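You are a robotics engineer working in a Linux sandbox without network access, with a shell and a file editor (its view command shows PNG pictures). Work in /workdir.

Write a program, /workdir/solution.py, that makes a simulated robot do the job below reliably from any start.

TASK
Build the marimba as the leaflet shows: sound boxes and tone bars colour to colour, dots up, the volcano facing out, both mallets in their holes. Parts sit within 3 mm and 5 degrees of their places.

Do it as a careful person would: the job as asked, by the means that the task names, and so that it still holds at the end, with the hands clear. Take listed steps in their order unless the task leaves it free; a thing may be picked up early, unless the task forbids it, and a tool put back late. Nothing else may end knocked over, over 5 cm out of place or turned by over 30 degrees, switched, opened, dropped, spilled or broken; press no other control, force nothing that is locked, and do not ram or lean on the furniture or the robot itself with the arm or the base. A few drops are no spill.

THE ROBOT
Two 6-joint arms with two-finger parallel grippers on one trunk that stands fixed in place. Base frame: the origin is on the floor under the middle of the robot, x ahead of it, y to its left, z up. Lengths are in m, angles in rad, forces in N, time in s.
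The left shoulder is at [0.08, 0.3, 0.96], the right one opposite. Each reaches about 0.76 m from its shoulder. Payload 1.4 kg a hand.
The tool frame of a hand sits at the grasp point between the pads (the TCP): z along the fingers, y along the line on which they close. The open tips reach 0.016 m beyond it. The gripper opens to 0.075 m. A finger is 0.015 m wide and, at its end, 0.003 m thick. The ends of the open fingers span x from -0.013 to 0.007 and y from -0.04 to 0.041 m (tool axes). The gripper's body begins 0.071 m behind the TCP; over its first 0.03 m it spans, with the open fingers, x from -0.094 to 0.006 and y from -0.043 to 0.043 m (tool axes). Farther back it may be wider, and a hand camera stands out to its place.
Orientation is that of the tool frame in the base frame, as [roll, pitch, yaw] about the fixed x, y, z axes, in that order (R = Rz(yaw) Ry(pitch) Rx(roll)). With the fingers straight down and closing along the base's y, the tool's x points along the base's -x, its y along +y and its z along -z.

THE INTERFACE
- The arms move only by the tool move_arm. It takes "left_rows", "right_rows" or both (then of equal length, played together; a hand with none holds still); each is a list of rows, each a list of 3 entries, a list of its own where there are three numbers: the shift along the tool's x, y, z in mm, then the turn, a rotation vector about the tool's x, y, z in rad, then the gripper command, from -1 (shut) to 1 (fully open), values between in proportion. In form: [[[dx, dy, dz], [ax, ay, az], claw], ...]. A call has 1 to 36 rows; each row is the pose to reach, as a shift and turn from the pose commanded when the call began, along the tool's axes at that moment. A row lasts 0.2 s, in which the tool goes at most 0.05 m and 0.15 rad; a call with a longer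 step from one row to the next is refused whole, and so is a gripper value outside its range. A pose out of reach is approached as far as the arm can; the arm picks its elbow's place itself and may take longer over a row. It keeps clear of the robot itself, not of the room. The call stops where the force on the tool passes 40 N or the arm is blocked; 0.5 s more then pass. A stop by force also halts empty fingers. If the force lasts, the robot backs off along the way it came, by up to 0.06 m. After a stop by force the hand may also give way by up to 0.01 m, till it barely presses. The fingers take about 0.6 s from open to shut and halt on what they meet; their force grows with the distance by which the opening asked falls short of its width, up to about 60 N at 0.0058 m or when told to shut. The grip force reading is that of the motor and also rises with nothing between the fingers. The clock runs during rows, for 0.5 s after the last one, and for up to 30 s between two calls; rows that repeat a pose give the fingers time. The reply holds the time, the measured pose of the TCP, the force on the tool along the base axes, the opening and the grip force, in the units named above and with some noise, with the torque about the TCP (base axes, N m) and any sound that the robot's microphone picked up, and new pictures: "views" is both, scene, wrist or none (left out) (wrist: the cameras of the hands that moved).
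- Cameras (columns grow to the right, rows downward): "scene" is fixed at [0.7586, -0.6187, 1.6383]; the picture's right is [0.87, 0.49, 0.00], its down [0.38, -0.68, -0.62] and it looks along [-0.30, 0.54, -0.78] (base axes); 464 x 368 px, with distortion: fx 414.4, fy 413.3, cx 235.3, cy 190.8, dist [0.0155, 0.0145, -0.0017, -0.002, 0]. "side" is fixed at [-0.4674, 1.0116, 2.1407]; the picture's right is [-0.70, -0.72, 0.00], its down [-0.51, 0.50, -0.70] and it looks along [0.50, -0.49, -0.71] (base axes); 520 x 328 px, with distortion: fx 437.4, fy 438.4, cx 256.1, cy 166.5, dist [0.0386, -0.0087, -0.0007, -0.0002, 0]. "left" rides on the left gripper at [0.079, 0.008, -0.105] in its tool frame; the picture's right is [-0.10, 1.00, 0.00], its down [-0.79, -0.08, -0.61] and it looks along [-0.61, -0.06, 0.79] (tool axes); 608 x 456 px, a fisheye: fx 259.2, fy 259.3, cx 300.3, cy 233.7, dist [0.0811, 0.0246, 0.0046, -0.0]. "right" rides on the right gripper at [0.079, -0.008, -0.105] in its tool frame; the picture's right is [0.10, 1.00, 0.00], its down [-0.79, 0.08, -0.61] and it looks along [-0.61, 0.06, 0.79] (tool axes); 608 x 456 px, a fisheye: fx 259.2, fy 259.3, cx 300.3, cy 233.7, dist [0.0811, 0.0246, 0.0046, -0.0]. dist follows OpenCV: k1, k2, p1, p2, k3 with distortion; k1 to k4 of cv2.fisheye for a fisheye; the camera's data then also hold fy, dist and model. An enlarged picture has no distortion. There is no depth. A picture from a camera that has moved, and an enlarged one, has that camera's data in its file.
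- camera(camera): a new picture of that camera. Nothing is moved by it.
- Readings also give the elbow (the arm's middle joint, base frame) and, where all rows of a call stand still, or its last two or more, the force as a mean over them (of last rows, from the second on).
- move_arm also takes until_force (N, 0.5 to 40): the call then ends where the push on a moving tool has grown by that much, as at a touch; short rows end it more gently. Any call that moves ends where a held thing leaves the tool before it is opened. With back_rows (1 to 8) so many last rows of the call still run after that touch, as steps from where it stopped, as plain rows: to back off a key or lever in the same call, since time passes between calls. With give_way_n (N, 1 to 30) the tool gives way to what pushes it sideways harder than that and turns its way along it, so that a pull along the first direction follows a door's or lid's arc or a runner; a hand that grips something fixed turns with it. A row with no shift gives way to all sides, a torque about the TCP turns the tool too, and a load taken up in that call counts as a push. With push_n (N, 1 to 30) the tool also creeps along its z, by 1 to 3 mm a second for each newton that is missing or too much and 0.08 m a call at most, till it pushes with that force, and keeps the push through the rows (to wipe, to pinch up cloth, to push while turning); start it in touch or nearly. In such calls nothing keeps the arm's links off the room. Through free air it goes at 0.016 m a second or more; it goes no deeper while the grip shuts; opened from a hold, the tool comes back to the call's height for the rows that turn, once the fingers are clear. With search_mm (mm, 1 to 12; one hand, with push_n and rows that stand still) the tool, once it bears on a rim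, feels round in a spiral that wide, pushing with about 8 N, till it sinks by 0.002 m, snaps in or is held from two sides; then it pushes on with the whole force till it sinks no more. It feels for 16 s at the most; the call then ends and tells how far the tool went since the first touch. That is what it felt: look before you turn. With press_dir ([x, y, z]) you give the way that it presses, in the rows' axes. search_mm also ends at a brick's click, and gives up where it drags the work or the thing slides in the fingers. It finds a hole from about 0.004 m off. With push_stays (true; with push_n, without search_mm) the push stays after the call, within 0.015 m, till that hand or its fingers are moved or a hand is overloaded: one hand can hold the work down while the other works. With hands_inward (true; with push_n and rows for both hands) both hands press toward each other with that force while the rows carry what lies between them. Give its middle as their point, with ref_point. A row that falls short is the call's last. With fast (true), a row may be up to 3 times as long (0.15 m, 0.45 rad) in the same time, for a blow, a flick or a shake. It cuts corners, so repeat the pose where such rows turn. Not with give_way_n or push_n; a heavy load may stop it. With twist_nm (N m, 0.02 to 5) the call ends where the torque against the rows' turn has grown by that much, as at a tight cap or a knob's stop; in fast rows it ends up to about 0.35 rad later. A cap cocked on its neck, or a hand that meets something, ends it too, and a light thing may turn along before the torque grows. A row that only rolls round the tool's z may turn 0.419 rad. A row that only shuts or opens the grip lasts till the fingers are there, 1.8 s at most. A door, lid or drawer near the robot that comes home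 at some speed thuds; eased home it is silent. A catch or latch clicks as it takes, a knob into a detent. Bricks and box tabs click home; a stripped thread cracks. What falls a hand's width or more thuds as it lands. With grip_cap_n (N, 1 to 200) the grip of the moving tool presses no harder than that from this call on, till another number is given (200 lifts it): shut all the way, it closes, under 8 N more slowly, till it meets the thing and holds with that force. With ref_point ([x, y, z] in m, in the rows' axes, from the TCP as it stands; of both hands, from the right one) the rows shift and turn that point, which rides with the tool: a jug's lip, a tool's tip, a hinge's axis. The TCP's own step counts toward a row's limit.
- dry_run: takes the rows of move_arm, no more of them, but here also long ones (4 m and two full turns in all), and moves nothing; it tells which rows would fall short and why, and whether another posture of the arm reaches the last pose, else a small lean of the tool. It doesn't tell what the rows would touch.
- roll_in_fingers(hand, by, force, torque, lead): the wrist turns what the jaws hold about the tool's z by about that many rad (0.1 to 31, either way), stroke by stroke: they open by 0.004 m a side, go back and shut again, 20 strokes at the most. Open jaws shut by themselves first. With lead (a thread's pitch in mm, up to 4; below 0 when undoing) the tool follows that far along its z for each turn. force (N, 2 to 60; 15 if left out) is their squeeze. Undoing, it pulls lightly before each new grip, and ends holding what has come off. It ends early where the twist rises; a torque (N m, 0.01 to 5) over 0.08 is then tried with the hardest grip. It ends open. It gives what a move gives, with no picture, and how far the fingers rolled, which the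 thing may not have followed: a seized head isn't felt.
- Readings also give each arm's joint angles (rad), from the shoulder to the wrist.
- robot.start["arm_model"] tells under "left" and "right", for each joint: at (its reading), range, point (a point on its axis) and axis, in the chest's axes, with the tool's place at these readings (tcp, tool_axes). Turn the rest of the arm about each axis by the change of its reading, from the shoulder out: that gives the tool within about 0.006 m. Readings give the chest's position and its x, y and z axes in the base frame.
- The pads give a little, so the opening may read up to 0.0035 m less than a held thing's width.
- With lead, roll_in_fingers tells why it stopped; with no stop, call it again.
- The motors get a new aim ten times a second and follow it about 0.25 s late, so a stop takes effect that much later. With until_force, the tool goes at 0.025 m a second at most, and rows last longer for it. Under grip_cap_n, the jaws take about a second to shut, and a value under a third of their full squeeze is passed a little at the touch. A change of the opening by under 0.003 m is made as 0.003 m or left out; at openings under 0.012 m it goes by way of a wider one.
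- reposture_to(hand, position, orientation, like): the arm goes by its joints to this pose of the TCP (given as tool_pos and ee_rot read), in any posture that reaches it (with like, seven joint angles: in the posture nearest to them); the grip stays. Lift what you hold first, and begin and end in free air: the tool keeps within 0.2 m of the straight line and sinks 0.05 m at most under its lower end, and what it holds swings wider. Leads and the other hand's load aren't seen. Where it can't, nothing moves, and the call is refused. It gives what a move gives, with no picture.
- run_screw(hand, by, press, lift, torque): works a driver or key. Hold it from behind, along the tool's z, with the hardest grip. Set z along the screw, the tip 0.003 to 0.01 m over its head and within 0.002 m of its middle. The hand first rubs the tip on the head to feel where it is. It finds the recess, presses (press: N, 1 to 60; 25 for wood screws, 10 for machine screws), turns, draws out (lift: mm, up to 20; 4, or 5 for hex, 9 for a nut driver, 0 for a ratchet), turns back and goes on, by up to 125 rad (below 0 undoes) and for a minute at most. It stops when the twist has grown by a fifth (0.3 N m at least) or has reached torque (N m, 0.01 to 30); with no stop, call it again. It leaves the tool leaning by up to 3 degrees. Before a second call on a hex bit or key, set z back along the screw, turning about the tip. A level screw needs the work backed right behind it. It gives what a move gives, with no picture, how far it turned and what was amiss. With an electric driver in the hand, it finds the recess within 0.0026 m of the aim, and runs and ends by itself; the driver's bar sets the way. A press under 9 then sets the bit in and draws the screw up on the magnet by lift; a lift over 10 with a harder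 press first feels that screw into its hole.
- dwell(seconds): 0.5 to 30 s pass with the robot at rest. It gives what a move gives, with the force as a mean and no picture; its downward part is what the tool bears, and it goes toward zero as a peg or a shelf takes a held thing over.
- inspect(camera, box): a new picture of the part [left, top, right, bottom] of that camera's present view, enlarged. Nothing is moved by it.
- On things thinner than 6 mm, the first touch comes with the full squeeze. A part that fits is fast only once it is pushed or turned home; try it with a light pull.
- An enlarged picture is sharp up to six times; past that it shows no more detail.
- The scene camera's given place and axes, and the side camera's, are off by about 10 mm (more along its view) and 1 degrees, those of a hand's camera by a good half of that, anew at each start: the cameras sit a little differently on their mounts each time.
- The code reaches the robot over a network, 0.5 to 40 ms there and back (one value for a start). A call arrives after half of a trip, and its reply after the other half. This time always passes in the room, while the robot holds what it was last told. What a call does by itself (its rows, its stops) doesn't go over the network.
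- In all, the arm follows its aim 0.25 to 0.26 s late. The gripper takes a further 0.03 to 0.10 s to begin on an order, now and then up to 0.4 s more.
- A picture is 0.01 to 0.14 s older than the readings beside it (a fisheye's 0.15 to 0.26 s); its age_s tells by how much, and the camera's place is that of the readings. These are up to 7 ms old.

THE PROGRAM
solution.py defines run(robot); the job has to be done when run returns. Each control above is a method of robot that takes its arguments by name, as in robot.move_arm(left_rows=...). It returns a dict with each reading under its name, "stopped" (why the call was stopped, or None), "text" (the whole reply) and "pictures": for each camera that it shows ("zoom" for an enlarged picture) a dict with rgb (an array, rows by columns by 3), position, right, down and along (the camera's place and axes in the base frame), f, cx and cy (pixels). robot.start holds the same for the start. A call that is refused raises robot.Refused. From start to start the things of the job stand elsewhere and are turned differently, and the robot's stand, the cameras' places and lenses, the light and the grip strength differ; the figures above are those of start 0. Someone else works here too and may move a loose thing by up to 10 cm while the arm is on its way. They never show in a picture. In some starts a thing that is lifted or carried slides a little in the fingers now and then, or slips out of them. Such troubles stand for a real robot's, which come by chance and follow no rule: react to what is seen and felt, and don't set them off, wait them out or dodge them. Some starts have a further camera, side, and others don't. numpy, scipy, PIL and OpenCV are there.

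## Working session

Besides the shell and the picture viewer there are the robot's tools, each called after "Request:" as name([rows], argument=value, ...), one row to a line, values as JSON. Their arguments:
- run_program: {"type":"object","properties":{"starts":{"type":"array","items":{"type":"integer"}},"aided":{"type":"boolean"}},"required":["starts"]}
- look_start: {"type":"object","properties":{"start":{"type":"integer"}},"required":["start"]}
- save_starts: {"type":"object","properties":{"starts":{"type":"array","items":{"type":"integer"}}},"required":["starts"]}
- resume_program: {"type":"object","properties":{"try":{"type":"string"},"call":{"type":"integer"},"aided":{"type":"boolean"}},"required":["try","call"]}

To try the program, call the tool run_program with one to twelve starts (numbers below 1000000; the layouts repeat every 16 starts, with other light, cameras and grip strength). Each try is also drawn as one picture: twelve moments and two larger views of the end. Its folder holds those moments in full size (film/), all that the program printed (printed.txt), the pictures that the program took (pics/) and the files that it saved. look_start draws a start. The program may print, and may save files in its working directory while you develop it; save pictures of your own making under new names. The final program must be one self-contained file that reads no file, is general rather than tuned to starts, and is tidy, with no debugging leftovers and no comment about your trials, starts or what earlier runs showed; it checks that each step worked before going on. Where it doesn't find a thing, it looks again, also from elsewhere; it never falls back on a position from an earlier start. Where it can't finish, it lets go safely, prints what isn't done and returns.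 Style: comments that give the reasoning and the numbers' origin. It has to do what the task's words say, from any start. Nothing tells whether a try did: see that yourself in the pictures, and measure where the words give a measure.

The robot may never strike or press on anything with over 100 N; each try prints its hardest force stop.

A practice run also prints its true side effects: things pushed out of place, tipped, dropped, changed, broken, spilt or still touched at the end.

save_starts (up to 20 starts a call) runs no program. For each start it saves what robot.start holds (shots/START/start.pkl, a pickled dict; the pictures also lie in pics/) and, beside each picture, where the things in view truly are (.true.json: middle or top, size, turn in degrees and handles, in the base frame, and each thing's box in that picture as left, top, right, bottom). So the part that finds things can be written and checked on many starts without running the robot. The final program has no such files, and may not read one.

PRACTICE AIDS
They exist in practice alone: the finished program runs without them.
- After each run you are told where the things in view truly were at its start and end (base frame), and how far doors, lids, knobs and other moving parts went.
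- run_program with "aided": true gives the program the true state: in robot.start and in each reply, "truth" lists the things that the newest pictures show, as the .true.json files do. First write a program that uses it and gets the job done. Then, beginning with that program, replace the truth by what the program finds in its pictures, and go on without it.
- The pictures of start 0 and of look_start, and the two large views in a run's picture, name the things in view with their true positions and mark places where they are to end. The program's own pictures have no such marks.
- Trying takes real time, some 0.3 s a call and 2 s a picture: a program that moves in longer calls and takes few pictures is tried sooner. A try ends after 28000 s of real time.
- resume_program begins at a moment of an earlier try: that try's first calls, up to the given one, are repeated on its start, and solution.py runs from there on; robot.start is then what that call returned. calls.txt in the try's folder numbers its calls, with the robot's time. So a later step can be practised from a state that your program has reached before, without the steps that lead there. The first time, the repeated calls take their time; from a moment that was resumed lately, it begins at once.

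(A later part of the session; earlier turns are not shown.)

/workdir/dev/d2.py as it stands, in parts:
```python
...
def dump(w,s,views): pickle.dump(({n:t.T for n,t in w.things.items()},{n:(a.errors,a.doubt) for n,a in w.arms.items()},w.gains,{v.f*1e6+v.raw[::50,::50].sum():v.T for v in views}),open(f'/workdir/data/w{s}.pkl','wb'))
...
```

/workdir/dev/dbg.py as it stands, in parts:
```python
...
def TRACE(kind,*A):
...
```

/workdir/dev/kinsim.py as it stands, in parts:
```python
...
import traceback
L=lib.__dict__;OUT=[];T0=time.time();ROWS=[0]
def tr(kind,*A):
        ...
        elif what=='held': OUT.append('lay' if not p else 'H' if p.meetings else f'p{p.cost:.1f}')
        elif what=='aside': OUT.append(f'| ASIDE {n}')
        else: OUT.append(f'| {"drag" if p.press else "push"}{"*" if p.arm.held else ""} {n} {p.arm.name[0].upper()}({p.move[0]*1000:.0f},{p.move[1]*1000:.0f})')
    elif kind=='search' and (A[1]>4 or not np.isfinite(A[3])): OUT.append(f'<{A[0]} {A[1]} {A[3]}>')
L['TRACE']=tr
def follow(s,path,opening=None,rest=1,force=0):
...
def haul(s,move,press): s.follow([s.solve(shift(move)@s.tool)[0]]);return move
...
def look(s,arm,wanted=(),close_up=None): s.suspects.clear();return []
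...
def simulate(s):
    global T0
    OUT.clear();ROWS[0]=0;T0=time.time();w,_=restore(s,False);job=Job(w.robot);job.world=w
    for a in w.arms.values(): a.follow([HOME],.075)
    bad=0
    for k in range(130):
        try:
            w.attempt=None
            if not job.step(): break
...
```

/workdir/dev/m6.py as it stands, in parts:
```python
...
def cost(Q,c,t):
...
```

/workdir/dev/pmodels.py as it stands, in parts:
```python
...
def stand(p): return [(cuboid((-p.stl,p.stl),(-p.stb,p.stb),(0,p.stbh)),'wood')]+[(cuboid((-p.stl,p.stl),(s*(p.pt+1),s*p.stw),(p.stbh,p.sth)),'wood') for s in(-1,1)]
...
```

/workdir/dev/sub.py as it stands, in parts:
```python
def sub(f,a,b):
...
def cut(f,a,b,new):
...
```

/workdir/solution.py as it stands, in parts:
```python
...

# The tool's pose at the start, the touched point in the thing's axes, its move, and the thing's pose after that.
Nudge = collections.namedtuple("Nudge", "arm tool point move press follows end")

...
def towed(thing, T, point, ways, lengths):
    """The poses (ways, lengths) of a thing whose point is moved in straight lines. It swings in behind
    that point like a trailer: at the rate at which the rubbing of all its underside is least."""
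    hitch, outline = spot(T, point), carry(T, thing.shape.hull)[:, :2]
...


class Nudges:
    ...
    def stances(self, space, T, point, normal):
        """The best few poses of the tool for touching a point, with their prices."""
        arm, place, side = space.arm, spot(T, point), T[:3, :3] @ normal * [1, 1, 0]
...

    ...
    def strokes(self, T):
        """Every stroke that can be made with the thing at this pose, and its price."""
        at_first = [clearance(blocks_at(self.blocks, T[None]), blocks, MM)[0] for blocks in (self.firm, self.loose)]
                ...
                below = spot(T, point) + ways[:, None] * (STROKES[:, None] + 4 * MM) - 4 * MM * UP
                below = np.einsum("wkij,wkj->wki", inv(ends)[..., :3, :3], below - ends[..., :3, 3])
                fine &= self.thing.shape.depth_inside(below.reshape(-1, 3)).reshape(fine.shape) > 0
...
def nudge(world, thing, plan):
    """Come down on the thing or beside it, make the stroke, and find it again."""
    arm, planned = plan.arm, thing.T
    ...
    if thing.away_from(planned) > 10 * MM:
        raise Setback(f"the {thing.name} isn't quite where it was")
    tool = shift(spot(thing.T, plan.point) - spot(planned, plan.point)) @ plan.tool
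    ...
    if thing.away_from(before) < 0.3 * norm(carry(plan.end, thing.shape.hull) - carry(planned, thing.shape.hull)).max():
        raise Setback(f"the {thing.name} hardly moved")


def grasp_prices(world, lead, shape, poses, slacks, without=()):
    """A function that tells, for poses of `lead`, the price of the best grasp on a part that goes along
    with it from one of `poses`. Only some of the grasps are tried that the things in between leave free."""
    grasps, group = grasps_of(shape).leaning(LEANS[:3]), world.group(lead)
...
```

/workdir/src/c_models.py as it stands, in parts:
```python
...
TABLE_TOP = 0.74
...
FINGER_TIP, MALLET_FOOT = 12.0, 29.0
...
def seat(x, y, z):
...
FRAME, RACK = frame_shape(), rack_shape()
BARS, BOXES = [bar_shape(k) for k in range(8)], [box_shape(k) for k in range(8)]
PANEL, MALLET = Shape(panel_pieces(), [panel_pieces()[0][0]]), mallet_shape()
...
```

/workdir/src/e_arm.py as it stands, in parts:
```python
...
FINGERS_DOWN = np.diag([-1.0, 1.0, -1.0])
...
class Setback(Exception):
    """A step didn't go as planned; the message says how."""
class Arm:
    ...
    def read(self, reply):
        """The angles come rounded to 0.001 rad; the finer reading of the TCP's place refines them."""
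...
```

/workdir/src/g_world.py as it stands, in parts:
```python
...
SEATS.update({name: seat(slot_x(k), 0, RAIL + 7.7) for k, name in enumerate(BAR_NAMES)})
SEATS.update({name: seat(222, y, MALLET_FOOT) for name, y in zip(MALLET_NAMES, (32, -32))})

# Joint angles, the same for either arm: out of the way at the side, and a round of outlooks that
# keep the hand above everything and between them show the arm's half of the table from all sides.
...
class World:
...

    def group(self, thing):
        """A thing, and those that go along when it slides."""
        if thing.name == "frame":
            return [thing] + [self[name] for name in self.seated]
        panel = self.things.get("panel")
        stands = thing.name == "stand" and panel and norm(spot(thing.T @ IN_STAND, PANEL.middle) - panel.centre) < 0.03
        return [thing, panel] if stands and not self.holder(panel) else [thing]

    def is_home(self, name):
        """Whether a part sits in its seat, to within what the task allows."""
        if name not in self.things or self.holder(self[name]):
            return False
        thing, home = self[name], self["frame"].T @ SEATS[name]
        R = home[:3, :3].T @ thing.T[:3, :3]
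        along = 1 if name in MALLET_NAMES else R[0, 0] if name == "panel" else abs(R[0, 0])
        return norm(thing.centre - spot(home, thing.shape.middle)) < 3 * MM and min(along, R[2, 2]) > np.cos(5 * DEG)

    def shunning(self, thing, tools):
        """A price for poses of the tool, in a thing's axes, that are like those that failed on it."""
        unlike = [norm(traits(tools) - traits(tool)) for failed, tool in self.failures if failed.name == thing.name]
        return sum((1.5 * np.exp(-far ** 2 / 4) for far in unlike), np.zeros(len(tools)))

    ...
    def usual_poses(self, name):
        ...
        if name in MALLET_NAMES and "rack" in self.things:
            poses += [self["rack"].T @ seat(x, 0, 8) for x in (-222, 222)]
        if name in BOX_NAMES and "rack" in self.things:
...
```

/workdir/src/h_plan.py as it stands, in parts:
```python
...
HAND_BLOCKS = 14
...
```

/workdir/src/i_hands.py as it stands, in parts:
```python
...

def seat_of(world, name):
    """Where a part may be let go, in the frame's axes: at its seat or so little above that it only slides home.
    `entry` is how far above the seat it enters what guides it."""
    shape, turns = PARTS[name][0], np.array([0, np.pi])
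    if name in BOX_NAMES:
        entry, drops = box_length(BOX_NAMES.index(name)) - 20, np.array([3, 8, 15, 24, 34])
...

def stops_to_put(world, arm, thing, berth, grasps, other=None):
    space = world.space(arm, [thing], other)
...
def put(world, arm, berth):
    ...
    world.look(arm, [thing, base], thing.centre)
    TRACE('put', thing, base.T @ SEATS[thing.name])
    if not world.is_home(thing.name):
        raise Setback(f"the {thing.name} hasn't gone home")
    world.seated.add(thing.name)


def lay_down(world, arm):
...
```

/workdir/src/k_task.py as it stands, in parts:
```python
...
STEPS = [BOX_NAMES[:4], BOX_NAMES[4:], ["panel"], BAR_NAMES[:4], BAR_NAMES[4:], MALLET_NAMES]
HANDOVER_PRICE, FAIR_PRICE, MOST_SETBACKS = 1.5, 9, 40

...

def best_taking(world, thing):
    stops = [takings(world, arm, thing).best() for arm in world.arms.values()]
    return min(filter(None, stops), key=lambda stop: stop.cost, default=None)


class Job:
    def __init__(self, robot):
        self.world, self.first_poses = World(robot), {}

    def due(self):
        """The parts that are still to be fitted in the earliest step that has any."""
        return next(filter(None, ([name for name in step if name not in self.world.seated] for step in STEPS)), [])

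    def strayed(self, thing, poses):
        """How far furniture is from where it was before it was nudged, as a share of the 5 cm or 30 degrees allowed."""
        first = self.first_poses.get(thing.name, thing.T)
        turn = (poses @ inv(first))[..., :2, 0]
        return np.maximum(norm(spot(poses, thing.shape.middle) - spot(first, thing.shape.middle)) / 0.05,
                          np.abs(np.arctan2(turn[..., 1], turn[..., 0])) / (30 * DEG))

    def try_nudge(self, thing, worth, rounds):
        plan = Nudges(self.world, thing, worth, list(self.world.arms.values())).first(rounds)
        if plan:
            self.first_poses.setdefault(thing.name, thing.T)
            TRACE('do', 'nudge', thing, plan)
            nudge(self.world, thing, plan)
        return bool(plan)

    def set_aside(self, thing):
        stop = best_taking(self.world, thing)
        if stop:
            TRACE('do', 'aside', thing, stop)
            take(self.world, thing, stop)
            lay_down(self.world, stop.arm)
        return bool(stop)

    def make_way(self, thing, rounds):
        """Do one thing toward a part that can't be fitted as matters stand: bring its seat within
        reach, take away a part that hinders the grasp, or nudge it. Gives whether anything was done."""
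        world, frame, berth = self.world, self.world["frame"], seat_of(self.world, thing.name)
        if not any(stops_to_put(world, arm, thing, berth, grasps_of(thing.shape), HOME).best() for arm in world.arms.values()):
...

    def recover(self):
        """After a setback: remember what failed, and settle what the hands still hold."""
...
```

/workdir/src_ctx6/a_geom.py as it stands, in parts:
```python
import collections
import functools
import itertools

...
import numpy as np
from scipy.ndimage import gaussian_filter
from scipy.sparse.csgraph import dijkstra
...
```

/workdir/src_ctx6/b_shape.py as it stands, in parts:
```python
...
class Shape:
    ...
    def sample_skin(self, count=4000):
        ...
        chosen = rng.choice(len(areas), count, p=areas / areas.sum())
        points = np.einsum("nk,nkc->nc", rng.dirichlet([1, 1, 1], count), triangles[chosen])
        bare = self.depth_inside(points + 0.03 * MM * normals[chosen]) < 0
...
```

View /workdir/v/a0.png

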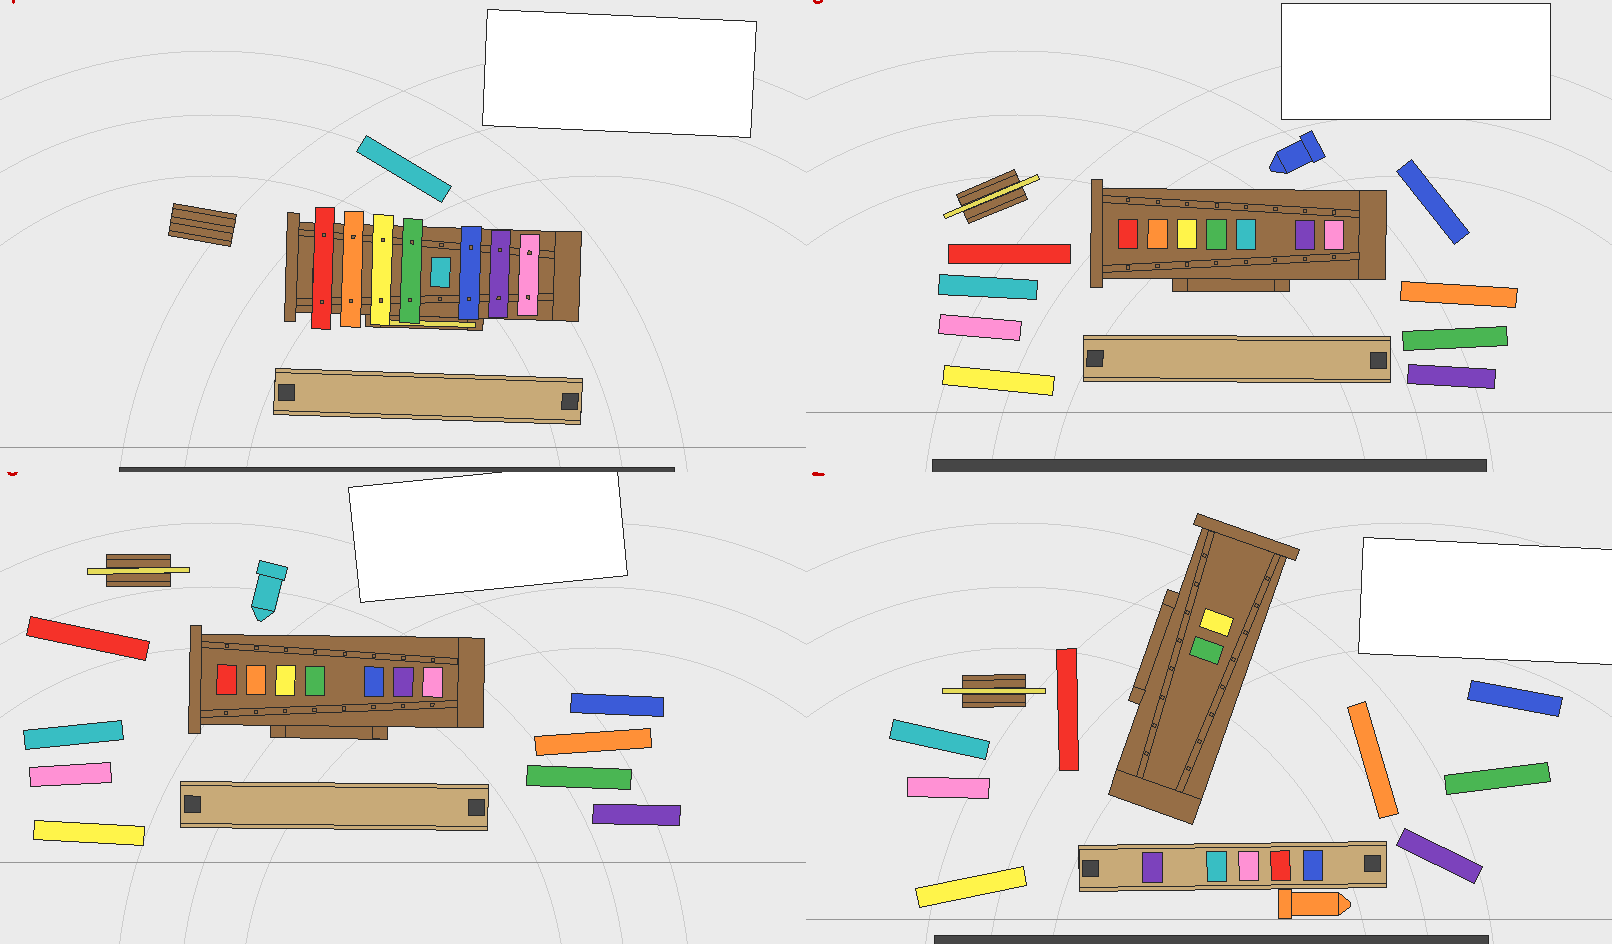

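```bash
cd /workdir; cp -r src src_ctx7; cat dev/sub.py; cat > src/j_nudge.py <<'E'
# ======================================================================================
# Nudging: what the fingers can't get round is first dragged, pushed or raked to where they can
# ======================================================================================

# Attitudes of the tool against the arm's plane: leaning outward, leaning sideways, and rolled.
STANCES = np.array([ry(-out) @ rx(aside) @ rz(roll) @ FINGERS_DOWN for out, aside, roll in
                    DEG * grid((-20, 0, 15, 28, 38, 46, 54, 62), (0, -18, 18, -36, 36), (0, -45, 45, -85, 85, -108, 108))])
SHUT_TIPS = MM * grid((-4.6, 6), (-3, 3), [FINGER_TIP])
STROKES = MM * np.array([16, 26, 38, 52, 68, 86, 106, 128])
# A press (N) that stands out from the joints' friction, and the share of a drag that a bar and other things follow.
PRESS, BAR_FOLLOWS, OTHER_FOLLOWS = 5, 0.5, 0.8
# A push starts this far off the side, and is made longer by that and by what the hand stays behind.
STAND_OFF, PUSH_SLACK = 5 * MM, 8 * MM

# The tool's pose at the start, the touched point in the thing's axes, its move, and the thing's pose after that.
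Nudge = collections.namedtuple("Nudge", "arm tool point move press follows end")
# What nudging a thing is for. Of many poses of it, `rough` gives the prices (infinite where they are no good)
# and `lure` how far they are from good ones; `exact` gives the price of the pose that it is supposed to have.
Aim = collections.namedtuple("Aim", "rough exact lure")


def touches(group):
    """Free points along the top and side faces of the first of some things, in its own axes, with
    their normals. The frame is too heavy to be dragged by its top."""
    found, thing, shape = [], group[0], group[0].shape
    top, blocks = carry(thing.T, shape.hull)[:, 2].max(), shape.blocks[:2 if thing.name in PARTS else None]
    for block in blocks[np.ptp(blocks, axis=1).max(1) > 0.025].reshape(-1, 2, 2, 2, 3):
        for face in (block[0], block[1], block[:, 0], block[:, 1], block[:, :, 0], block[:, :, 1]):
            middle, spans = face.mean((0, 1)), [(face[1] - face[0]).mean(0) / 2, (face[:, 1] - face[:, 0]).mean(0) / 2]
            normal = unit(np.cross(*spans))
            normal *= np.sign(normal @ (middle - block.mean((0, 1, 2))))
            long = max(spans, key=lambda span: norm(thing.T[:2, :3] @ span))
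            count = np.searchsorted([0.024, 0.12, 0.22], norm(thing.T[:2, :3] @ long))
            for share in np.arange(-count, count + 1) / max(count, 1):
                point, rise = middle + share * (long - 0.009 * unit(long)), thing.T[2, :3] @ normal
                height = spot(thing.T, point)[2]
                if abs(rise) < 0.3 and height > TABLE_TOP + 5 * MM or shape is not FRAME and rise > 0.8 and height > top - 0.025:
                    found.append((point, normal))
    return [(point, normal) for point, normal in found
            if trace(spot(thing.T, point + 0.04 * normal), -(thing.T[:3, :3] @ normal)[None], group)[0][0] > 0.038]


def towed(thing, T, point, ways, lengths):
    """The poses (ways, lengths) of a thing whose point is moved in straight lines. It swings in behind
    that point like a trailer: at the rate at which the rubbing of all its underside is least."""
    hitch, outline = spot(T, point), carry(T, thing.shape.hull)[:, :2]
    lever = (spot(T, thing.shape.middle) - hitch) * [1, 1, 0]
    rate = norm(lever) / (lever @ lever + norm(outline - (hitch + lever)[:2]).max() ** 2)
    before = np.arctan2(np.cross(-ways, lever)[:, 2], -ways @ lever)[:, None]
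    turn = 2 * np.arctan(np.tan(before / 2) * np.exp(-rate * lengths)) - before
    return pose(rz(turn), hitch + ways[:, None] * lengths[:, None]) @ shift(-hitch) @ T


class Nudges:
    """A best-first search for strokes that bring a thing, and the things that ride on it, to a good pose.
    `loads` names the arms that may be used, each with the mallet that it rakes with or None for its shut fingers."""

    def __init__(self, world, thing, loads):
        self.world, self.thing, self.loads, group = world, thing, loads, world.group(thing)
        self.blocks = blocks_at(solid(group), inv(self.thing.T))
        self.spaces = [world.space(arm, group, HOME) for arm in loads]
        self.touches = touches(group)
        # Loose parts on the table may be shoved along, at a price, unless they lie near its edge.
        self.edge = world["table"].T[0, 3]
        others = [thing for thing in world.scene if thing not in group and not world.holder(thing)]
        loose = [thing for thing in others if thing.name in PARTS and thing.centre[2] < TABLE_TOP + 0.03
                 and thing.centre[0] > self.edge + 0.07]
        self.firm, self.loose = solid([thing for thing in others if thing not in loose]), solid(loose + [world["trunk"]])

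    def stances(self, space, T, point, normal):
        """The best few poses of the tool for touching a point, with their prices."""
        arm, load, place, side = space.arm, self.loads[space.arm], spot(T, point), T[:3, :3] @ normal * [1, 1, 0]
        R = rz(np.arctan2(place[1] + 0.3 * arm.side, place[0] - 0.06)) @ STANCES
        tips = (carry(load[1], load[0].hull) if load else SHUT_TIPS) @ np.swapaxes(R, 1, 2)
        lowest = tips[..., 2].min(1, keepdims=True)
        weights = np.exp((lowest - tips[..., 2]) / (2 * MM))
        tools = pose(R, place - np.c_[np.einsum("nk,nkc->nc", weights, tips[..., :2]) / weights.sum(1)[:, None], lowest])
        own, tools = blocks_at(self.blocks, T), tools[arm.solve(tools)[1] > -0.2]
        if norm(side) > 0.8:
            # The tip starts so far off the side that what is above it clears the thing's top edge.
            gaps = np.arange(STAND_OFF, 0.05, 0.003)
            trials = (shift(np.outer(gaps, side))[:, None] @ tools).reshape(-1, 4, 4)
            front = blocks_at(load[0].blocks, trials @ load[1]) if load else hand_blocks(trials, 0.0)[:, :8]
            clear = (clearance(front, own, STAND_OFF) > 0.7 * STAND_OFF).reshape(len(gaps), -1)
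            tools = trials.reshape(len(gaps), -1, 4, 4)[clear.argmax(0), np.arange(len(tools))][clear.any(0)]
        elif load:
            tools = tools[:0]
        q, margin = arm.solve(shift(np.outer([3 * MM, 30 * MM], UP))[:, None] @ tools)
        good = margin.min(0) > 0.02
        tools, q, margin = tools[good], q[:, good], margin[0, good]
        room = np.minimum(self.room(space, q[0], own), self.room(space, q[1]))
        prices = np.where(room > 0, tightness(room / 2) + strain(q[0], margin) + 0.7 * (1 + tools[:, 2, 2]), np.inf)
        chosen = assorted(tools, prices, 3)
        return tools[chosen], prices[chosen]

    def room(self, space, q, also=None):
        load = self.loads[space.arm]
        room = space.room(q, np.ptp(load[0].hull[:, 0]) if load else 0.0, 2 * ROOMY, also)
        return np.minimum(room, space.load_room(q, load)) if load and len(q) else room

    def strokes(self, T):
        """Every stroke that can be made with the thing at this pose, and its price."""
        at_first = [clearance(blocks_at(self.blocks, T[None]), blocks, MM)[0] for blocks in (self.firm, self.loose)]
        nearest = min(spot(T, self.thing.shape.middle)[0], self.edge + 0.02)
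        for point, normal in self.touches:
            stances = [(space, *self.stances(space, T, point, normal)) for space in self.spaces]
            if not any(len(tools) for _, tools, _ in stances):
                continue
            inward = -T[:3, :3] @ normal
            pushes = abs(inward[2]) < 0.6
            angles = (np.arctan2(inward[1], inward[0]) + np.array([0, -20, 20]) * DEG if pushes
                      else heading(self.world["rack" if "rack" in self.world.things else "frame"].T) + np.arange(16) * np.pi / 8)
            ways, follows = rz(angles)[..., 0], 1 if pushes else BAR_FOLLOWS if self.thing.shape in BARS else OTHER_FOLLOWS
            ends = towed(self.thing, T, point, ways, follows * STROKES)
            firm, loose = (np.maximum(min(first, 0) - clearance(blocks_at(self.blocks, ends.reshape(-1, 4, 4)), blocks, MM), 0)
                           .reshape(ends.shape[:2]) for first, blocks in zip(at_first, (self.firm, self.loose)))
            # A pushed thing may stray by 15 degrees, a dragged one by 5, and even so it has to stay on the table.
            fine = (firm < 2.5 * MM) & (spot(ends, self.thing.shape.middle)[..., 0] - (0.27 if pushes else 0.09) * STROKES > nearest)
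            if pushes:
                fine &= (ends[..., :3, :3] @ -normal * ways[:, None]).sum(-1) > np.cos(35 * DEG)
            else:
                below = spot(T, point) + ways[:, None] * (STROKES[:, None] + 4 * MM) - 4 * MM * UP
                below = np.einsum("wkij,wkj->wki", inv(ends)[..., :3, :3], below - ends[..., :3, 3])
                fine &= self.thing.shape.depth_inside(below.reshape(-1, 3)).reshape(fine.shape) > 0
            fine = np.logical_and.accumulate(fine, 1)
            price = 1 + 0.3 * pushes + STROKES / 0.15 + np.cumsum(np.minimum(loose / 0.01, 1), 1) * 0.6
            for space, tools, prices in stances:
                for tool, own_price in zip(tools, prices):
                    q, margin = space.arm.solve(shift(ways[:, None] * (STROKES[:, None] + pushes * PUSH_SLACK) + 3 * MM * UP) @ tool)
                    good, room = np.logical_and.accumulate(fine & (margin > 0.01), 1), np.zeros(fine.shape)
                    room[good] = self.room(space, q[good])
                    room = np.minimum.accumulate(room, 1)
                    for way, k in zip(*np.nonzero(room > 0)):
                        yield (price[way, k] + own_price + tightness(room[way, k]) / 2,
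                               Nudge(space.arm, tool, point, ways[way] * STROKES[k], 0 if pushes else PRESS, follows, ends[way, k]))

    def marks(self, poses):
        """Coordinates in which poses lie about as far apart as their points do."""
        turn = (poses @ inv(self.thing.T))[..., :2, 0]
        return np.concatenate([spot(poses, self.thing.shape.middle)[..., :2], 0.8 * self.thing.shape.radius * turn], -1)

    def first(self, aim, rounds, partly=False):
        """The price of the cheapest series of strokes and the first of them. If no good pose is found and
        `partly` will do, the same for a series that gets well toward one; failing that, no stroke."""
        poses, spent, firsts, opened, checked = self.thing.T[None], np.zeros(1), [None], [], set()
        prices, lures, marks = np.full(1, np.inf), aim.lure(poses), self.marks(poses)
        cells, best = {tuple(np.round(marks[0] / 0.009))}, (np.inf, None)
        for _ in range(rounds):
            tried = (norm(marks[:, None] - marks[opened]) < 0.022).any(1)
            promise = np.where(tried | (spent + 2 > best[0]), np.inf, spent + lures / 0.04)
            if np.isinf(promise.min()):
                break
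            k, fresh = promise.argmin(), []
            opened.append(k)
            strokes = list(self.strokes(poses[k]))
            tools = inv(poses[k]) @ np.reshape([nudge.tool for _, nudge in strokes], (-1, 4, 4))
            costs = spent[k] + np.array([price for price, _ in strokes]) + (k == 0) * self.world.shunning(self.thing, tools)
            for j in np.argsort(costs):
                cell = tuple(np.round(self.marks(strokes[j][1].end) / 0.009))
                fresh += [] if cell in cells else [j]
                cells.add(cell)
            if not fresh:
                continue
            ends = np.array([strokes[j][1].end for j in fresh])
            firsts += [firsts[k] or strokes[j][1] for j in fresh]
            poses, spent, marks = np.concatenate([poses, ends]), np.append(spent, costs[fresh]), np.vstack([marks, self.marks(ends)])
            prices, lures = np.append(prices, aim.rough(ends)), np.append(lures, aim.lure(ends))
            for _ in range(5):
                # A stroke never ends quite as planned, so a pose is worth less if those round it are no good.
                good = np.nonzero(np.isfinite(prices))[0]
                apart = norm(marks[good, None] - marks)
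                weights = np.exp(-0.5 * (apart / (0.006 + 0.15 * apart[:, :1])) ** 2)
                totals = spent[good] + 1.5 * prices[good] + 6 * (weights * (prices > prices[good, None] + 2)).sum(1) / weights.sum(1)
                if not len(good) or good[totals.argmin()] in checked:
                    best = (totals.min(), firsts[good[totals.argmin()]]) if len(good) else best
                    break
                j = good[totals.argmin()]
                with self.world.supposing(self.thing, poses[j]):
                    exact = aim.exact()
                alike = (apart[totals.argmin()] < 0.012) & ~np.isin(np.arange(len(prices)), list(checked))
                prices[alike] += max(exact - prices[j], 0)
                checked.add(j)
                best = min(best, (totals.min() + 1.5 * exact, firsts[j]), key=lambda entry: entry[0])
        TRACE('search', self.thing.name, len(opened), len(poses), round(best[0], 1), round(lures[0], 3), round(lures.min(), 3))
        promise = np.where(lures < lures[0] - 0.025, spent + lures / 0.015, np.inf)
        return (100 + promise.min(), firsts[promise.argmin()]) if partly and not best[1] else best


def nudge(world, thing, plan):
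    """Come down on the thing or beside it, make the stroke, and find it again."""
    arm, planned = plan.arm, thing.T
    world.attempt = thing, inv(planned) @ plan.tool

    def tip():
        return arm.hold[:3, 3] if arm.held else SHUT_TIPS.mean(0)

    touch = spot(plan.tool, tip()) - spot(planned, plan.point)
    world.park(world.other(arm))
    world.travel(arm, arm.solve(shift(0.03 * UP) @ plan.tool)[0], None if arm.held else 0.0)
    world.look(arm, [thing] + [arm.held] * bool(arm.held), thing.centre)
    tool = shift(spot(thing.T, plan.point) + touch - spot(plan.tool, tip())) @ plan.tool
    if max(thing.away_from(planned), gap(tool, plan.tool)[0]) > 10 * MM:
        raise Setback(f"the {thing.name} isn't quite where it was")
    arm.glide(shift(HOVER * UP) @ tool)
    arm.settle(tool, tip()[None], 2 * MM, UP)
    arm.glide(tool)
    slack, before = 0 if plan.press else PUSH_SLACK, thing.T
    world.suspects.add(thing.name)
    went = arm.haul(plan.move + slack * unit(plan.move), plan.press)
    world.slide(thing, towed(thing, before, plan.point, unit(went[None]), plan.follows * np.array([max(norm(went) - slack, 0)]))[0, 0])
    arm.glide(shift(0.03 * UP - slack * unit(went)) @ arm.tool)
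    world.track(thing, [world.picture(arm.name, PAST_FINGERS)] + world.close_ups(thing.centre, thing.shape.radius + 0.06),
                norm(went) / 3 + 0.01)
    world.look(arm, [thing], thing.centre)
    TRACE('nudged', thing, before, plan.end)
    if thing.away_from(before) < 0.3 * norm(carry(plan.end, thing.shape.hull) - carry(planned, thing.shape.hull)).max():
        raise Setback(f"the {thing.name} hardly moved")


def grasp_prices(world, lead, shape, poses, slacks, without=()):
    """A function that tells, for poses of `lead`, the price of the best grasp on a part that goes along
    with it from one of `poses`. Only some of the grasps are tried that the things in between leave free."""
    grasps, group = grasps_of(shape).leaning(LEANS[:3]), world.group(lead)
    tools = (poses[:, None] @ (grasps.T @ grasps.lean)).reshape(-1, 4, 4)
    steep = np.nonzero(tools[:, 2, 2] < (0.1 if lead.shape is FRAME else -0.4))[0]
    tools, grasps = tools[steep], grasps[steep % len(grasps)]
    blocks = hand_blocks(tools, grasps.width + slacks[0])
    room = (blocks[..., 2].min(-1) - TABLE_TOP - PADS[:HAND_BLOCKS]).min(-1)
    around = [thing for thing in group if thing.shape is not shape]
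    if around:
        room[room > 0] = clearance(blocks[room > 0], solid(around), ROOMY, PADS[:HAND_BLOCKS])
    chosen = assorted(tools, np.where(room > 0, grasps.cost + tightness(room), np.inf), 110)
    grasps = Grasps(inv(lead.T) @ tools[chosen], grasps.width[chosen], (grasps.cost + bool(around) * tightness(room))[chosen])
    spaces = [world.space(arm, group + list(without), HOME) for arm in world.arms.values()]

    def prices(leads):
        least = np.full(len(leads), np.inf)
        for stops in (Stops(space, shape, leads, grasps, slacks[[0, 2]]) for space in spaces):
            np.minimum.at(least, stops.place, stops.cost)
        return least

    return prices


def hindrance_prices(world, lead, thing):
    """A function that tells, for poses of `lead`, the price of the best grasp on another thing that stays put."""
    group, blocks, costs = world.group(lead), [], []
    for arm in world.arms.values():
        stops = Stops(world.space(arm, group + [thing], HOME), thing.shape, thing.T[None],
                      grasps_of(thing.shape).leaning(LEANS), TAKING_SLACKS[:2])
        tools = stops.poses @ stops.grasps.T @ stops.grasps.lean
        hands = hand_blocks(tools, stops.opening)
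        chosen = assorted(tools, stops.cost - clearance(hands, solid(group), ROOMY, PADS[:HAND_BLOCKS]) / 0.02, 20)
        blocks, costs = blocks + list(hands[chosen]), costs + list(stops.cost[chosen])

    def prices(leads):
        rooms = [clearance(blocks_at(hand, lead.T @ inv(leads)), solid(group), 2 * ROOMY, PADS[:HAND_BLOCKS]) for hand in blocks]
        return np.min([np.where(room > 0, cost + tightness(room / 2), np.inf) for room, cost in zip(rooms, costs)]
                      + [np.full(len(leads), np.inf)], 0)

    return prices


def shoulder_distance(points):
    return np.hypot(points[..., 0] - 0.06, np.abs(points[..., 1]) - 0.3)


def ways_to_the_open(world, lead):
    """A function that tells, for poses of a thing, how far it has to go, round what else is there,
    to open table that fingers pointing down can reach (0.53 m from a shoulder)."""
    step, group = 0.015, world.group(lead)
    xs, ys = (np.arange(low - 0.05, high + 0.05, step) for low, high in WORK_AREA.T)
    cells, others = grid(xs, ys, [TABLE_TOP]), [thing for thing in world.scene if thing not in group and not world.holder(thing)]
    posts = blocks_at(MM * cuboid((-1, 1), (-1, 1), (0, 200))[None], shift(cells))
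    room, firm = (np.minimum(clearance(posts, solid(things), 0.07), cells[:, 0] - world["table"].T[0, 3])
                  for things in (others, [thing for thing in others if thing.name not in PARTS]))
    slowness = (1 + 2 * (room < 0.03) + 2 * (firm < 0.035) + 30 * (firm < 0.012)).reshape(len(xs), -1)
    far = np.where((firm > 0.06) & (room > 0.04) & (shoulder_distance(cells) < 0.53), 0.0, 9).reshape(slowness.shape)
    for _ in range(len(ys)):
        far = np.min([np.roll(far, tuple(way.astype(int)), (0, 1)) + step * norm(way) * slowness for way in grid(*[(-1, 0, 1)] * 2)], 0)
    return lambda poses: map_coordinates(far, ((spot(poses, lead.shape.middle) - cells[0])[:, :2] / step).T, order=1, mode="nearest")
E
PYTHONPATH=dev python - <<'E'
from sub import *
sub('a','import collections\n','import collections\nimport contextlib\n')
sub('a','import gaussian_filter','import gaussian_filter, map_coordinates')
cut('g','    def group(self, thing):','    def is_home(self','''    def group(self, thing):
        """A thing, and those that go along when it slides: what is fitted to it or stands in it."""
        if thing.name == "frame":
            return [thing] + [self[name] for name in self.seated]
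        riders = [other for other in self.scene if other.name in PARTS and not self.holder(other) and thing.name in ("rack", "stand")]
        return [thing] + [other for other in riders if other.centre[2] > TABLE_TOP + 0.033
                          and (np.abs(spot(inv(thing.T), other.centre)) < thing.shape.high - 0.012)[:2].all()]

    def slide(self, thing, T):
        change = T @ inv(thing.T)
        for member in self.group(thing):
            member.T = change @ member.T

    @contextlib.contextmanager
    def supposing(self, thing, T):
        before = thing.T
        self.slide(thing, T)
        yield
        self.slide(thing, before)

''')
sub('i','''def seat_of(world, name):
    """Where a part may be let go, in the frame's axes: at its seat or so little above that it only slides home.
    `entry` is how far above the seat it enters what guides it."""
    shape, turns = PARTS[name][0], np.array([0, np.pi])
''','''def seat_of(world, name):
    """Where a part may be let go, in the frame's axes: at its seat or so little above that it only slides home.
    `entry` is how far above the seat it enters what guides it."""
    turns = np.array([0, np.pi])
''')
sub('i','''def stops_to_put(world''','''def hole_in_rack(world, mallet):
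    """The berth for a mallet that has served as a rake: the end of the rack that is farther from the other one."""
    rack, others = world["rack"], [thing.centre for thing in world.scene if thing.shape is MALLET and thing is not mallet]
    hole = max(RACK_HOLES, key=lambda hole: sum(norm(spot(rack.T, hole[:3, 3]) - other) for other in others))
    drop, turn = grid([4 * MM, 14 * MM], np.arange(0, 360, 20) * DEG).T
    return Berth(rack, shift(np.outer(drop, UP)) @ hole @ pose(rz(turn)), drop, drop / 0.02, RACK.high[2] - hole[2, 3])


def stops_to_put(world''')
sub('i','''    TRACE('put', thing, base.T @ SEATS[thing.name])
    if not world.is_home(thing.name):
        raise Setback(f"the {thing.name} hasn't gone home")
    world.seated.add(thing.name)
''','''    TRACE('put', thing, base.T @ SEATS[thing.name])
    if world.is_home(thing.name):
        world.seated.add(thing.name)
    elif base.shape is FRAME:
        raise Setback(f"the {thing.name} hasn't gone home")
''')
sub('g','''zip(MALLET_NAMES, (32, -32))})
''','''zip(MALLET_NAMES, (32, -32))})
RACK_HOLES = [seat(x, 0, 8) for x in (-222, 222)]
''')
sub('g','[self["rack"].T @ seat(x, 0, 8) for x in (-222, 222)]','[self["rack"].T @ hole for hole in RACK_HOLES]')
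cut('k','def best_taking','    def recover(self)','''def best_taking(world, thing):
    stops = [takings(world, arm, thing).best() for arm in world.arms.values()]
    return min(filter(None, stops), key=lambda stop: stop.cost, default=None)


def taking_price(world, thing):
    stop = best_taking(world, thing)
    return stop.cost if stop else np.inf


def seating_price(world, thing):
    berth = seat_of(world, thing.name)
    stops = [stops_to_put(world, arm, thing, berth, grasps_of(thing.shape), HOME).best() for arm in world.arms.values()]
    return min((stop.cost for stop in stops if stop), default=np.inf)


def no_lure(poses):
    return np.zeros(len(poses))


class Job:
    def __init__(self, robot):
        self.world, self.first_poses = World(robot), {}

    def due(self):
        """The parts that are still to be fitted in the earliest step that has any."""
        return next(filter(None, ([name for name in step if name not in self.world.seated] for step in STEPS)), [])

    def strayed(self, thing, poses):
        """How far furniture is from where it was first seen, as a share of the 5 cm or 30 degrees allowed."""
        first = self.first_poses.setdefault(thing.name, thing.T)
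        turn = (poses @ inv(first))[..., :2, 0]
        return np.maximum(norm(spot(poses, thing.shape.middle) - spot(first, thing.shape.middle)) / 0.05,
                          np.abs(np.arctan2(turn[..., 1], turn[..., 0])) / (30 * DEG))

    def try_nudge(self, thing, aim, rounds, partly=False, loads=None):
        plan = Nudges(self.world, thing, loads or dict.fromkeys(self.world.arms.values())).first(aim, rounds, partly)[1]
        if plan:
            TRACE('do', 'nudge', thing, plan)
            nudge(self.world, thing, plan)
        return bool(plan)

    def set_aside(self, thing):
        stop = best_taking(self.world, thing)
        if stop:
            TRACE('do', 'aside', thing, stop)
            take(self.world, thing, stop)
            lay_down(self.world, stop.arm)
        return bool(stop)

    # ---- ways to help a part that can't be fitted as matters stand; each gives whether it did anything

    def freeing(self, thing, lead=None):
        """What to nudge so that a part becomes clearly easier to take, and the aim of that.
        It is the part itself, or the stand that it is in, unless something in the way is named."""
        world, limit = self.world, taking_price(self.world, thing) - 1.5
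        if lead:
            prices, lure = hindrance_prices(world, lead, thing), no_lure
        else:
            lead = world["stand"] if "stand" in world.things and thing in world.group(world["stand"]) else thing
            prices, lure = grasp_prices(world, lead, thing.shape, thing.T[None], TAKING_SLACKS), ways_to_the_open(world, lead)

        def rough(poses):
            found = prices(poses) + (0 if lead is thing else 1.5 * (self.strayed(lead, poses) > 0.75))
            return np.where(found < limit, found, np.inf)

        def exact():
            price = taking_price(world, thing)
            return price if price < limit else np.inf

        return lead, Aim(rough, exact, lure)

    def bring_seat_near(self, thing):
        world, frame, seat_ = self.world, self.world["frame"], SEATS[thing.name]
        if seating_price(world, thing) < FAIR_TAKING:
            return False
        prices = grasp_prices(world, frame, thing.shape, frame.T @ seat_of(world, thing.name).poses[[0, 1, -2, -1]], LEAVING_SLACKS)
        aim = Aim(prices, lambda: seating_price(world, thing), lambda poses: 3 * shoulder_distance(spot(poses, seat_[:3, 3])))
        return self.try_nudge(frame, aim, 3, True)

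    def clear_round(self, thing):
        """Take away a part that lies on it or hinders the grasp."""
        world = self.world
        near = [other for other in world.scene if other.name in PARTS and other is not thing and other.name not in world.seated
                and other.shape is not MALLET and clearance(solid([other])[None], solid([thing]), 0.07)[0] < 0.07]
        now, *freed = [grasp_prices(world, thing, thing.shape, thing.T[None], TAKING_SLACKS, without)(thing.T[None])[0]
                       for without in [[]] + [[other] for other in near]]
        on_top = [other.centre[2] > thing.centre[2] + 5 * MM and clearance(solid([other])[None], solid([thing]), 4 * MM)[0] < 4 * MM
                  and lain_down(other) is None for other in near]
        return any((freed[k] < min(now - 1, 3) or on_top[k]) and self.set_aside(near[k]) for k in np.argsort(freed))

    def push_away(self, name, thing):
        """Slide the rack or the frame away from it."""
        lead = self.world.things.get(name)
        return (bool(lead) and thing not in self.world.group(lead) and clearance(solid([thing])[None], solid([lead]), 0.08)[0] < 0.08
                and self.try_nudge(*self.freeing(thing, lead), 3))

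    def fetch_rake(self, thing):
        """A mallet that is held by its head, in line with the fingers, reaches 0.18 m farther than they do."""
        world, (lead, aim), options = self.world, self.freeing(thing), []
        for arm, mallet in itertools.product(world.arms.values(), map(world.things.get, MALLET_NAMES)):
            if mallet and mallet.name not in self.due() and mallet.name not in world.seated:
                grasps = usable_grasps(world, mallet)
                for stop in stops_to_take(world, arm, mallet, grasps[inv(grasps.T)[:, 2, 3] > 0.165], HOME).some(3):
                    price = Nudges(world, lead, {arm: (MALLET, inv(stop.grasp.T[0]))}).first(aim, 3, True)[0]
                    options += [(price + stop.cost, mallet, stop)] if np.isfinite(price) else []
        if options:
            _, mallet, stop = min(options, key=lambda option: option[0])
            TRACE('do', 'rake', mallet, stop)
            take(world, mallet, stop)
        return bool(options)

    def make_way(self, things):
        """Try the plainer remedies on all of the parts before the more awkward ones."""
        remedies = [self.bring_seat_near, self.clear_round,
                    lambda thing: self.try_nudge(*self.freeing(thing), 4),
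                    lambda thing: self.push_away("rack", thing),
                    lambda thing: self.try_nudge(*self.freeing(thing), 25, True),
                    self.fetch_rake,
                    lambda thing: self.push_away("frame", thing)]
        return any(remedy(thing) for remedy in remedies for thing in things)

    # ---- the course of the work

    def go_on_with(self, arm, due):
        """The next move for a hand that holds something: a part that is due, a rake, or one that was in the way."""
        world, thing = self.world, arm.held
        plan = thing.name in due and plan_for(world, thing)
        if thing.shape is MALLET and thing.name not in due:
            if any(taking_price(world, world[name]) > FAIR_TAKING
                   and self.try_nudge(*self.freeing(world[name]), 4, True, {arm: arm.load}) for name in due):
                return
            berth = "rack" in world.things and hole_in_rack(world, thing)
            if berth and stops_to_put(world, arm, thing, berth, present_grasp(arm), HOME).best():
                TRACE('do', 'back', thing, None)
                return put(world, arm, berth)
        TRACE('do', 'held', arm.held, plan)
        if not plan:
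            lay_down(world, arm)
        elif plan.meetings:
            hand_over(world, plan.meetings[0])
        else:
            put(world, arm, seat_of(world, thing.name))

    def put_back(self, name):
        """Nudge the rack or the stand back if it has strayed."""
        thing = self.world.things.get(name)
        if not thing or self.strayed(thing, thing.T) < 0.8:
            return False
        aim = Aim(lambda poses: np.where(self.strayed(thing, poses) < 0.6, 2 * self.strayed(thing, poses), np.inf), lambda: 0.0,
                  lambda poses: 0.1 * self.strayed(thing, poses))
        return self.try_nudge(thing, aim, 8, True)

    def step(self):
        """One move toward the goal, chosen afresh from how things stand. Gives False when nothing is left to do."""
        world, due = self.world, self.due()
        for arm in world.arms.values():
            if arm.held:
                self.go_on_with(arm, due)
                return True
        if any(world.seated >= set(served) and self.put_back(name) for name, served in (("rack", BOX_NAMES), ("stand", ["panel"]))):
            return True
        plans = {}
        for name in due:
            plans[name] = plan_for(world, world[name])
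            if plans[name] and (plans[name].cost < FAIR_PRICE or plans[name].start.cost < FAIR_TAKING - 1):
                break
        else:
            if self.make_way([world[name] for name in due]):
                return True
        if not any(plans.values()):
            if due and not any(self.set_aside(world[name]) for name in due):
                raise Setback(f"the {due[0]} can't be reached")
            return bool(due)
        name = min(filter(plans.get, plans), key=lambda name: plans[name].cost)
        TRACE('do', 'take', world[name], plans[name])
        take(world, world[name], plans[name].start)
        return True

''')
sub('k','HANDOVER_PRICE, FAIR_PRICE, MOST_SETBACKS = 1.5, 9, 40','HANDOVER_PRICE, FAIR_TAKING, FAIR_PRICE, MOST_SETBACKS = 1.5, 5.5, 9, 40')
E
python - <<'E'
s=open('/workdir/dev/kinsim.py').read()
s=s.replace("        elif what=='aside':","        elif what=='rake': OUT.append(f'| RAKE {n} {p.arm.name[0].upper()}{p.cost:.1f}')\n        elif what=='back': OUT.append('| BACK')\n        elif what=='aside':")
s=s.replace("OUT.append(f'<{A[0]} {A[1]} {A[3]}>')","OUT.append(f'<{A[0]} {A[1]} {A[3]} {A[4]}>{A[5]}>')")
s=s.replace("    for k in range(130):","    for k in range(130):\n        if V and OUT[N[0]:]: print(f'{time.time()-T0:.0f}s',*OUT[N[0]:],flush=True);N[0]=len(OUT)\n        HIST.append({n:t.T for n,t in w.things.items()});pickle.dump(HIST,open(f'/tmp/hist{s}.pkl','wb'))")
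s=s.replace("    OUT.clear();","    N=[0];HIST=[];OUT.clear();")
s=s.replace("L=lib.__dict__;","V=os.environ.get('V');L=lib.__dict__;")
open('/workdir/dev/kinsim.py','w').write(s)
E
tail -n 2 /tmp/k1.txt | cut -c1-700; tail -n 1 /tmp/k2.txt | cut -c1-700; pkill -f kinsim; cd dev; export OMP_NUM_THREADS=1; (V=1 timeout 500 python kinsim.py 4 > /tmp/k1.txt 2>&1 &) ; V=1 timeout 200 python kinsim.py 5 > /tmp/k2.txt 2>&1; cat /tmp/k1.txt /tmp/k2.txt
```

```text
def sub(f,a,b):
    f=f if '/' in f else __import__('glob').glob(f'/workdir/src/{f}_*.py')[0]
    s=open(f).read();assert s.count(a)==1,(f,a[:60],s.count(a));open(f,'w').write(s.replace(a,b))
def cut(f,a,b,new):
    "replace from the start of a up to the start of b (or the end)"
    f=f if '/' in f else __import__('glob').glob(f'/workdir/src/{f}_*.py')[0]
    s=open(f).read();assert s.count(a)==1,(f,a[:60],s.count(a));i=s.index(a);j=s.index(b,i+1) if b else len(s);open(f,'w').write(s[:i]+new+s[j:])
L6 seated 19 94s sim 804s | redB L0.7 p0.4 | orangeB L0.6 p0.3 | yellowB R4.6 H p0.9 | greenB R1.1 p0.9 | purpleB R3.3 p2.0 | pinkB R0.4 p0.3 | drag tealB R(-0,-86) | push tealB R(-5,-25) | push tealB R(-14,-35) | push tealB R(-2,-16) | push tealB R(-2,-8) | push tealB R(-2,-8) | push tealB R(-3,-8) | push tealB R(7,4) | push tealB R(-3,-8) | push tealB R(-3,-7) | push tealB R(7,3) | push tealB R(-3,-7) | push tealB R(3,7) | push tealB R(-3,-7) | push tealB R(3,7) | push tealB R(-41,-98) | tealB R2.6 H p0.6 | push blueB R(-11,128) | drag blueB L(0,68) | blueB L2.4 H p0.3 | panel L4.1 p0.6 | redb L0.7 p0.1 | orangeb R1.4 p0.3 | yellowb L0.9 p0.3 | greenb R1.0 p0.4 | tealb L1.0 p0.3 | blueb R0
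L7 seated 19 64s sim 636s | redB R1.9 p1.1 | orangeB L0.5 p0.2 | yellowB R2.3 p0.4 | greenB L2.3 H p0.3 | blueB R0.4 p0.3 | purpleB L2.3 H p0.3 | pinkB R0.4 p0.3 | drag tealB R(1,-106) | tealB R4.3 H p0.3 | panel L0.3 p0.2 | redb L0.7 p0.1 | orangeb R1.0 p0.3 | yellowb L0.8 p0.1 | greenb R1.1 p0.3 | blueb R1.0 p0.1 | purpleb R3.6 H p0.7 | pinkb L1.3 p0.6 | push tealb L(-35,15) | push tealb L(-38,1) | tealb L1.2 p0.3 | firstM R0.9 p0.2 | secondM R0.4 p0.2
L15 seated 3 17s sim 106s | redB L0.5 p0.2 | orangeB L1.4 p0.6 | yellowB R2.3 H p0.3 <green box 4 inf> <green box 4 inf> !!the green box can't be reached
1s | redB R4.6
2s H
2s p1.7
4s | orangeB L3.5
5s H
6s p1.0
7s | yellowB L4.5
9s H
9s p0.9
15s <green box 1 inf 0.536>0.536> <green box 1 inf 0.536>0.536> <green box 1 inf 0.536>0.536> <green box 1 inf 0.536>0.536> <green box 1 inf 0.536>0.536> | RAKE secondM L0.7
17s | push* greenB L(-47,119)
18s | push* greenB L(-14,-50)
19s | BACK
20s | greenB L5.5
21s H
23s H
23s p0.4
25s | tealB R4.1
31s H
31s p0.7
33s | blueB L2.6
35s H
35s p0.6
36s | pinkB R0.5
36s p0.4
44s | drag purpleB R(2,-106)
52s | drag purpleB R(2,-128)
54s | purpleB R3.5
54s p1.9
55s | panel L3.1
56s p0.2
56s | redb L0.9
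57s p0.1
58s | orangeb R2.9
59s H
60s p0.5
61s | yellowb L0.9
62s p0.3
63s | greenb R3.1
65s H
65s p0.7
67s | tealb L2.6
68s p1.4
69s | blueb R1.0
70s p0.3
71s | purpleb R1.1
72s p0.4
74s | pinkb L3.1
76s H
77s p0.3
80s | firstM R0.9
82s p0.2
86s | secondM R0.8
89s p0.2
L4 seated 19 89s sim 826s | redB R4.6 H p1.7 | orangeB L3.5 H p1.0 | yellowB L4.5 H p0.9 <green box 1 inf 0.536>0.536> <green box 1 inf 0.536>0.536> <green box 1 inf 0.536>0.536> <green box 1 inf 0.536>0.536> <green box 1 inf 0.536>0.536> | RAKE secondM L0.7 | push* greenB L(-47,119) | push* greenB L(-14,-50) | BACK | greenB L5.5 H H p0.4 | tealB R4.1 H p0.7 | blueB L2.6 H p0.6 | pinkB R0.5 p0.4 | drag purpleB R(2,-106) | drag purpleB R(2,-128) | purpleB R3.5 p1.9 | panel L3.1 p0.2 | redb L0.9 p0.1 | orangeb R2.9 H p0.5 | yellowb L0.9 p0.3 | greenb R3.1 H p0.7 | tealb L2.6 p1.4 | blueb R1.0 p0.3 | purpleb R1.1 p0.4 | pinkb L3.1 H p0.3 | firstM R0.9 p0.2 | secondM R0.8 p0.2
1s | redB L0.6
2s p0.3
4s | orangeB R1.7
5s p1.1
6s | greenB L1.0
7s p0.8
28s <yellow box 2 inf 1.994>1.305> <rack 3 inf 0.0>0.0> <yellow box 2 inf 1.994>1.305> | drag yellowB R(27,-27)
45s <yellow box 1 inf 1.305>1.305> | push rack R(38,-0)
47s | yellowB L3.6
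48s p0.8
50s | blueB R3.7
52s H
52s p0.3
65s | drag tealB R(38,-77)
67s | tealB R2.8
68s H
69s p0.3
77s | drag purpleB L(12,36)
82s | drag purpleB L(-8,128)
84s | purpleB L4.2
85s H
87s H
87s p0.4
105s <pink box 4 inf 1.188>1.046> | push rack L(7,-106)
107s | pinkB L2.4
108s H
109s p0.3
142s <rack 8 6.1 0.216>0.004> | push rack R(-5,106)
142s | panel L0.4
143s p0.2
144s | redb L0.7
144s p0.1
146s | orangeb R3.4
147s H
147s p0.7
148s | yellowb L0.9
149s p0.3
149s | greenb R1.1
150s p0.3
151s | tealb L0.9
151s p0.3
152s | blueb R1.0
152s p0.3
154s | purpleb L1.3
155s p0.3
156s | pinkb L2.0
156s p0.4
161s | firstM R0.4
164s p0.2
170s | secondM L0.9
174s p0.2
L5 seated 19 174s sim 768s | redB L0.6 p0.3 | orangeB R1.7 p1.1 | greenB L1.0 p0.8 <yellow box 2 inf 1.994>1.305> <rack 3 inf 0.0>0.0> <yellow box 2 inf 1.994>1.305> | drag yellowB R(27,-27) <yellow box 1 inf 1.305>1.305> | push rack R(38,-0) | yellowB L3.6 p0.8 | blueB R3.7 H p0.3 | drag tealB R(38,-77) | tealB R2.8 H p0.3 | drag purpleB L(12,36) | drag purpleB L(-8,128) | purpleB L4.2 H H p0.4 <pink box 4 inf 1.188>1.046> | push rack L(7,-106) | pinkB L2.4 H p0.3 <rack 8 6.1 0.216>0.004> | push rack R(-5,106) | panel L0.4 p0.2 | redb L0.7 p0.1 | orangeb R3.4 H p0.7 | yellowb L0.9 p0.3 | greenb R1.1 p0.3 | tealb L0.9 p0.3 | blueb R1.0 p0.3 | purpleb L1.3 p0.3 | pinkb L2.0 p0.4 | firstM R0.4 p0.2 | secondM L0.9 p0.2
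```

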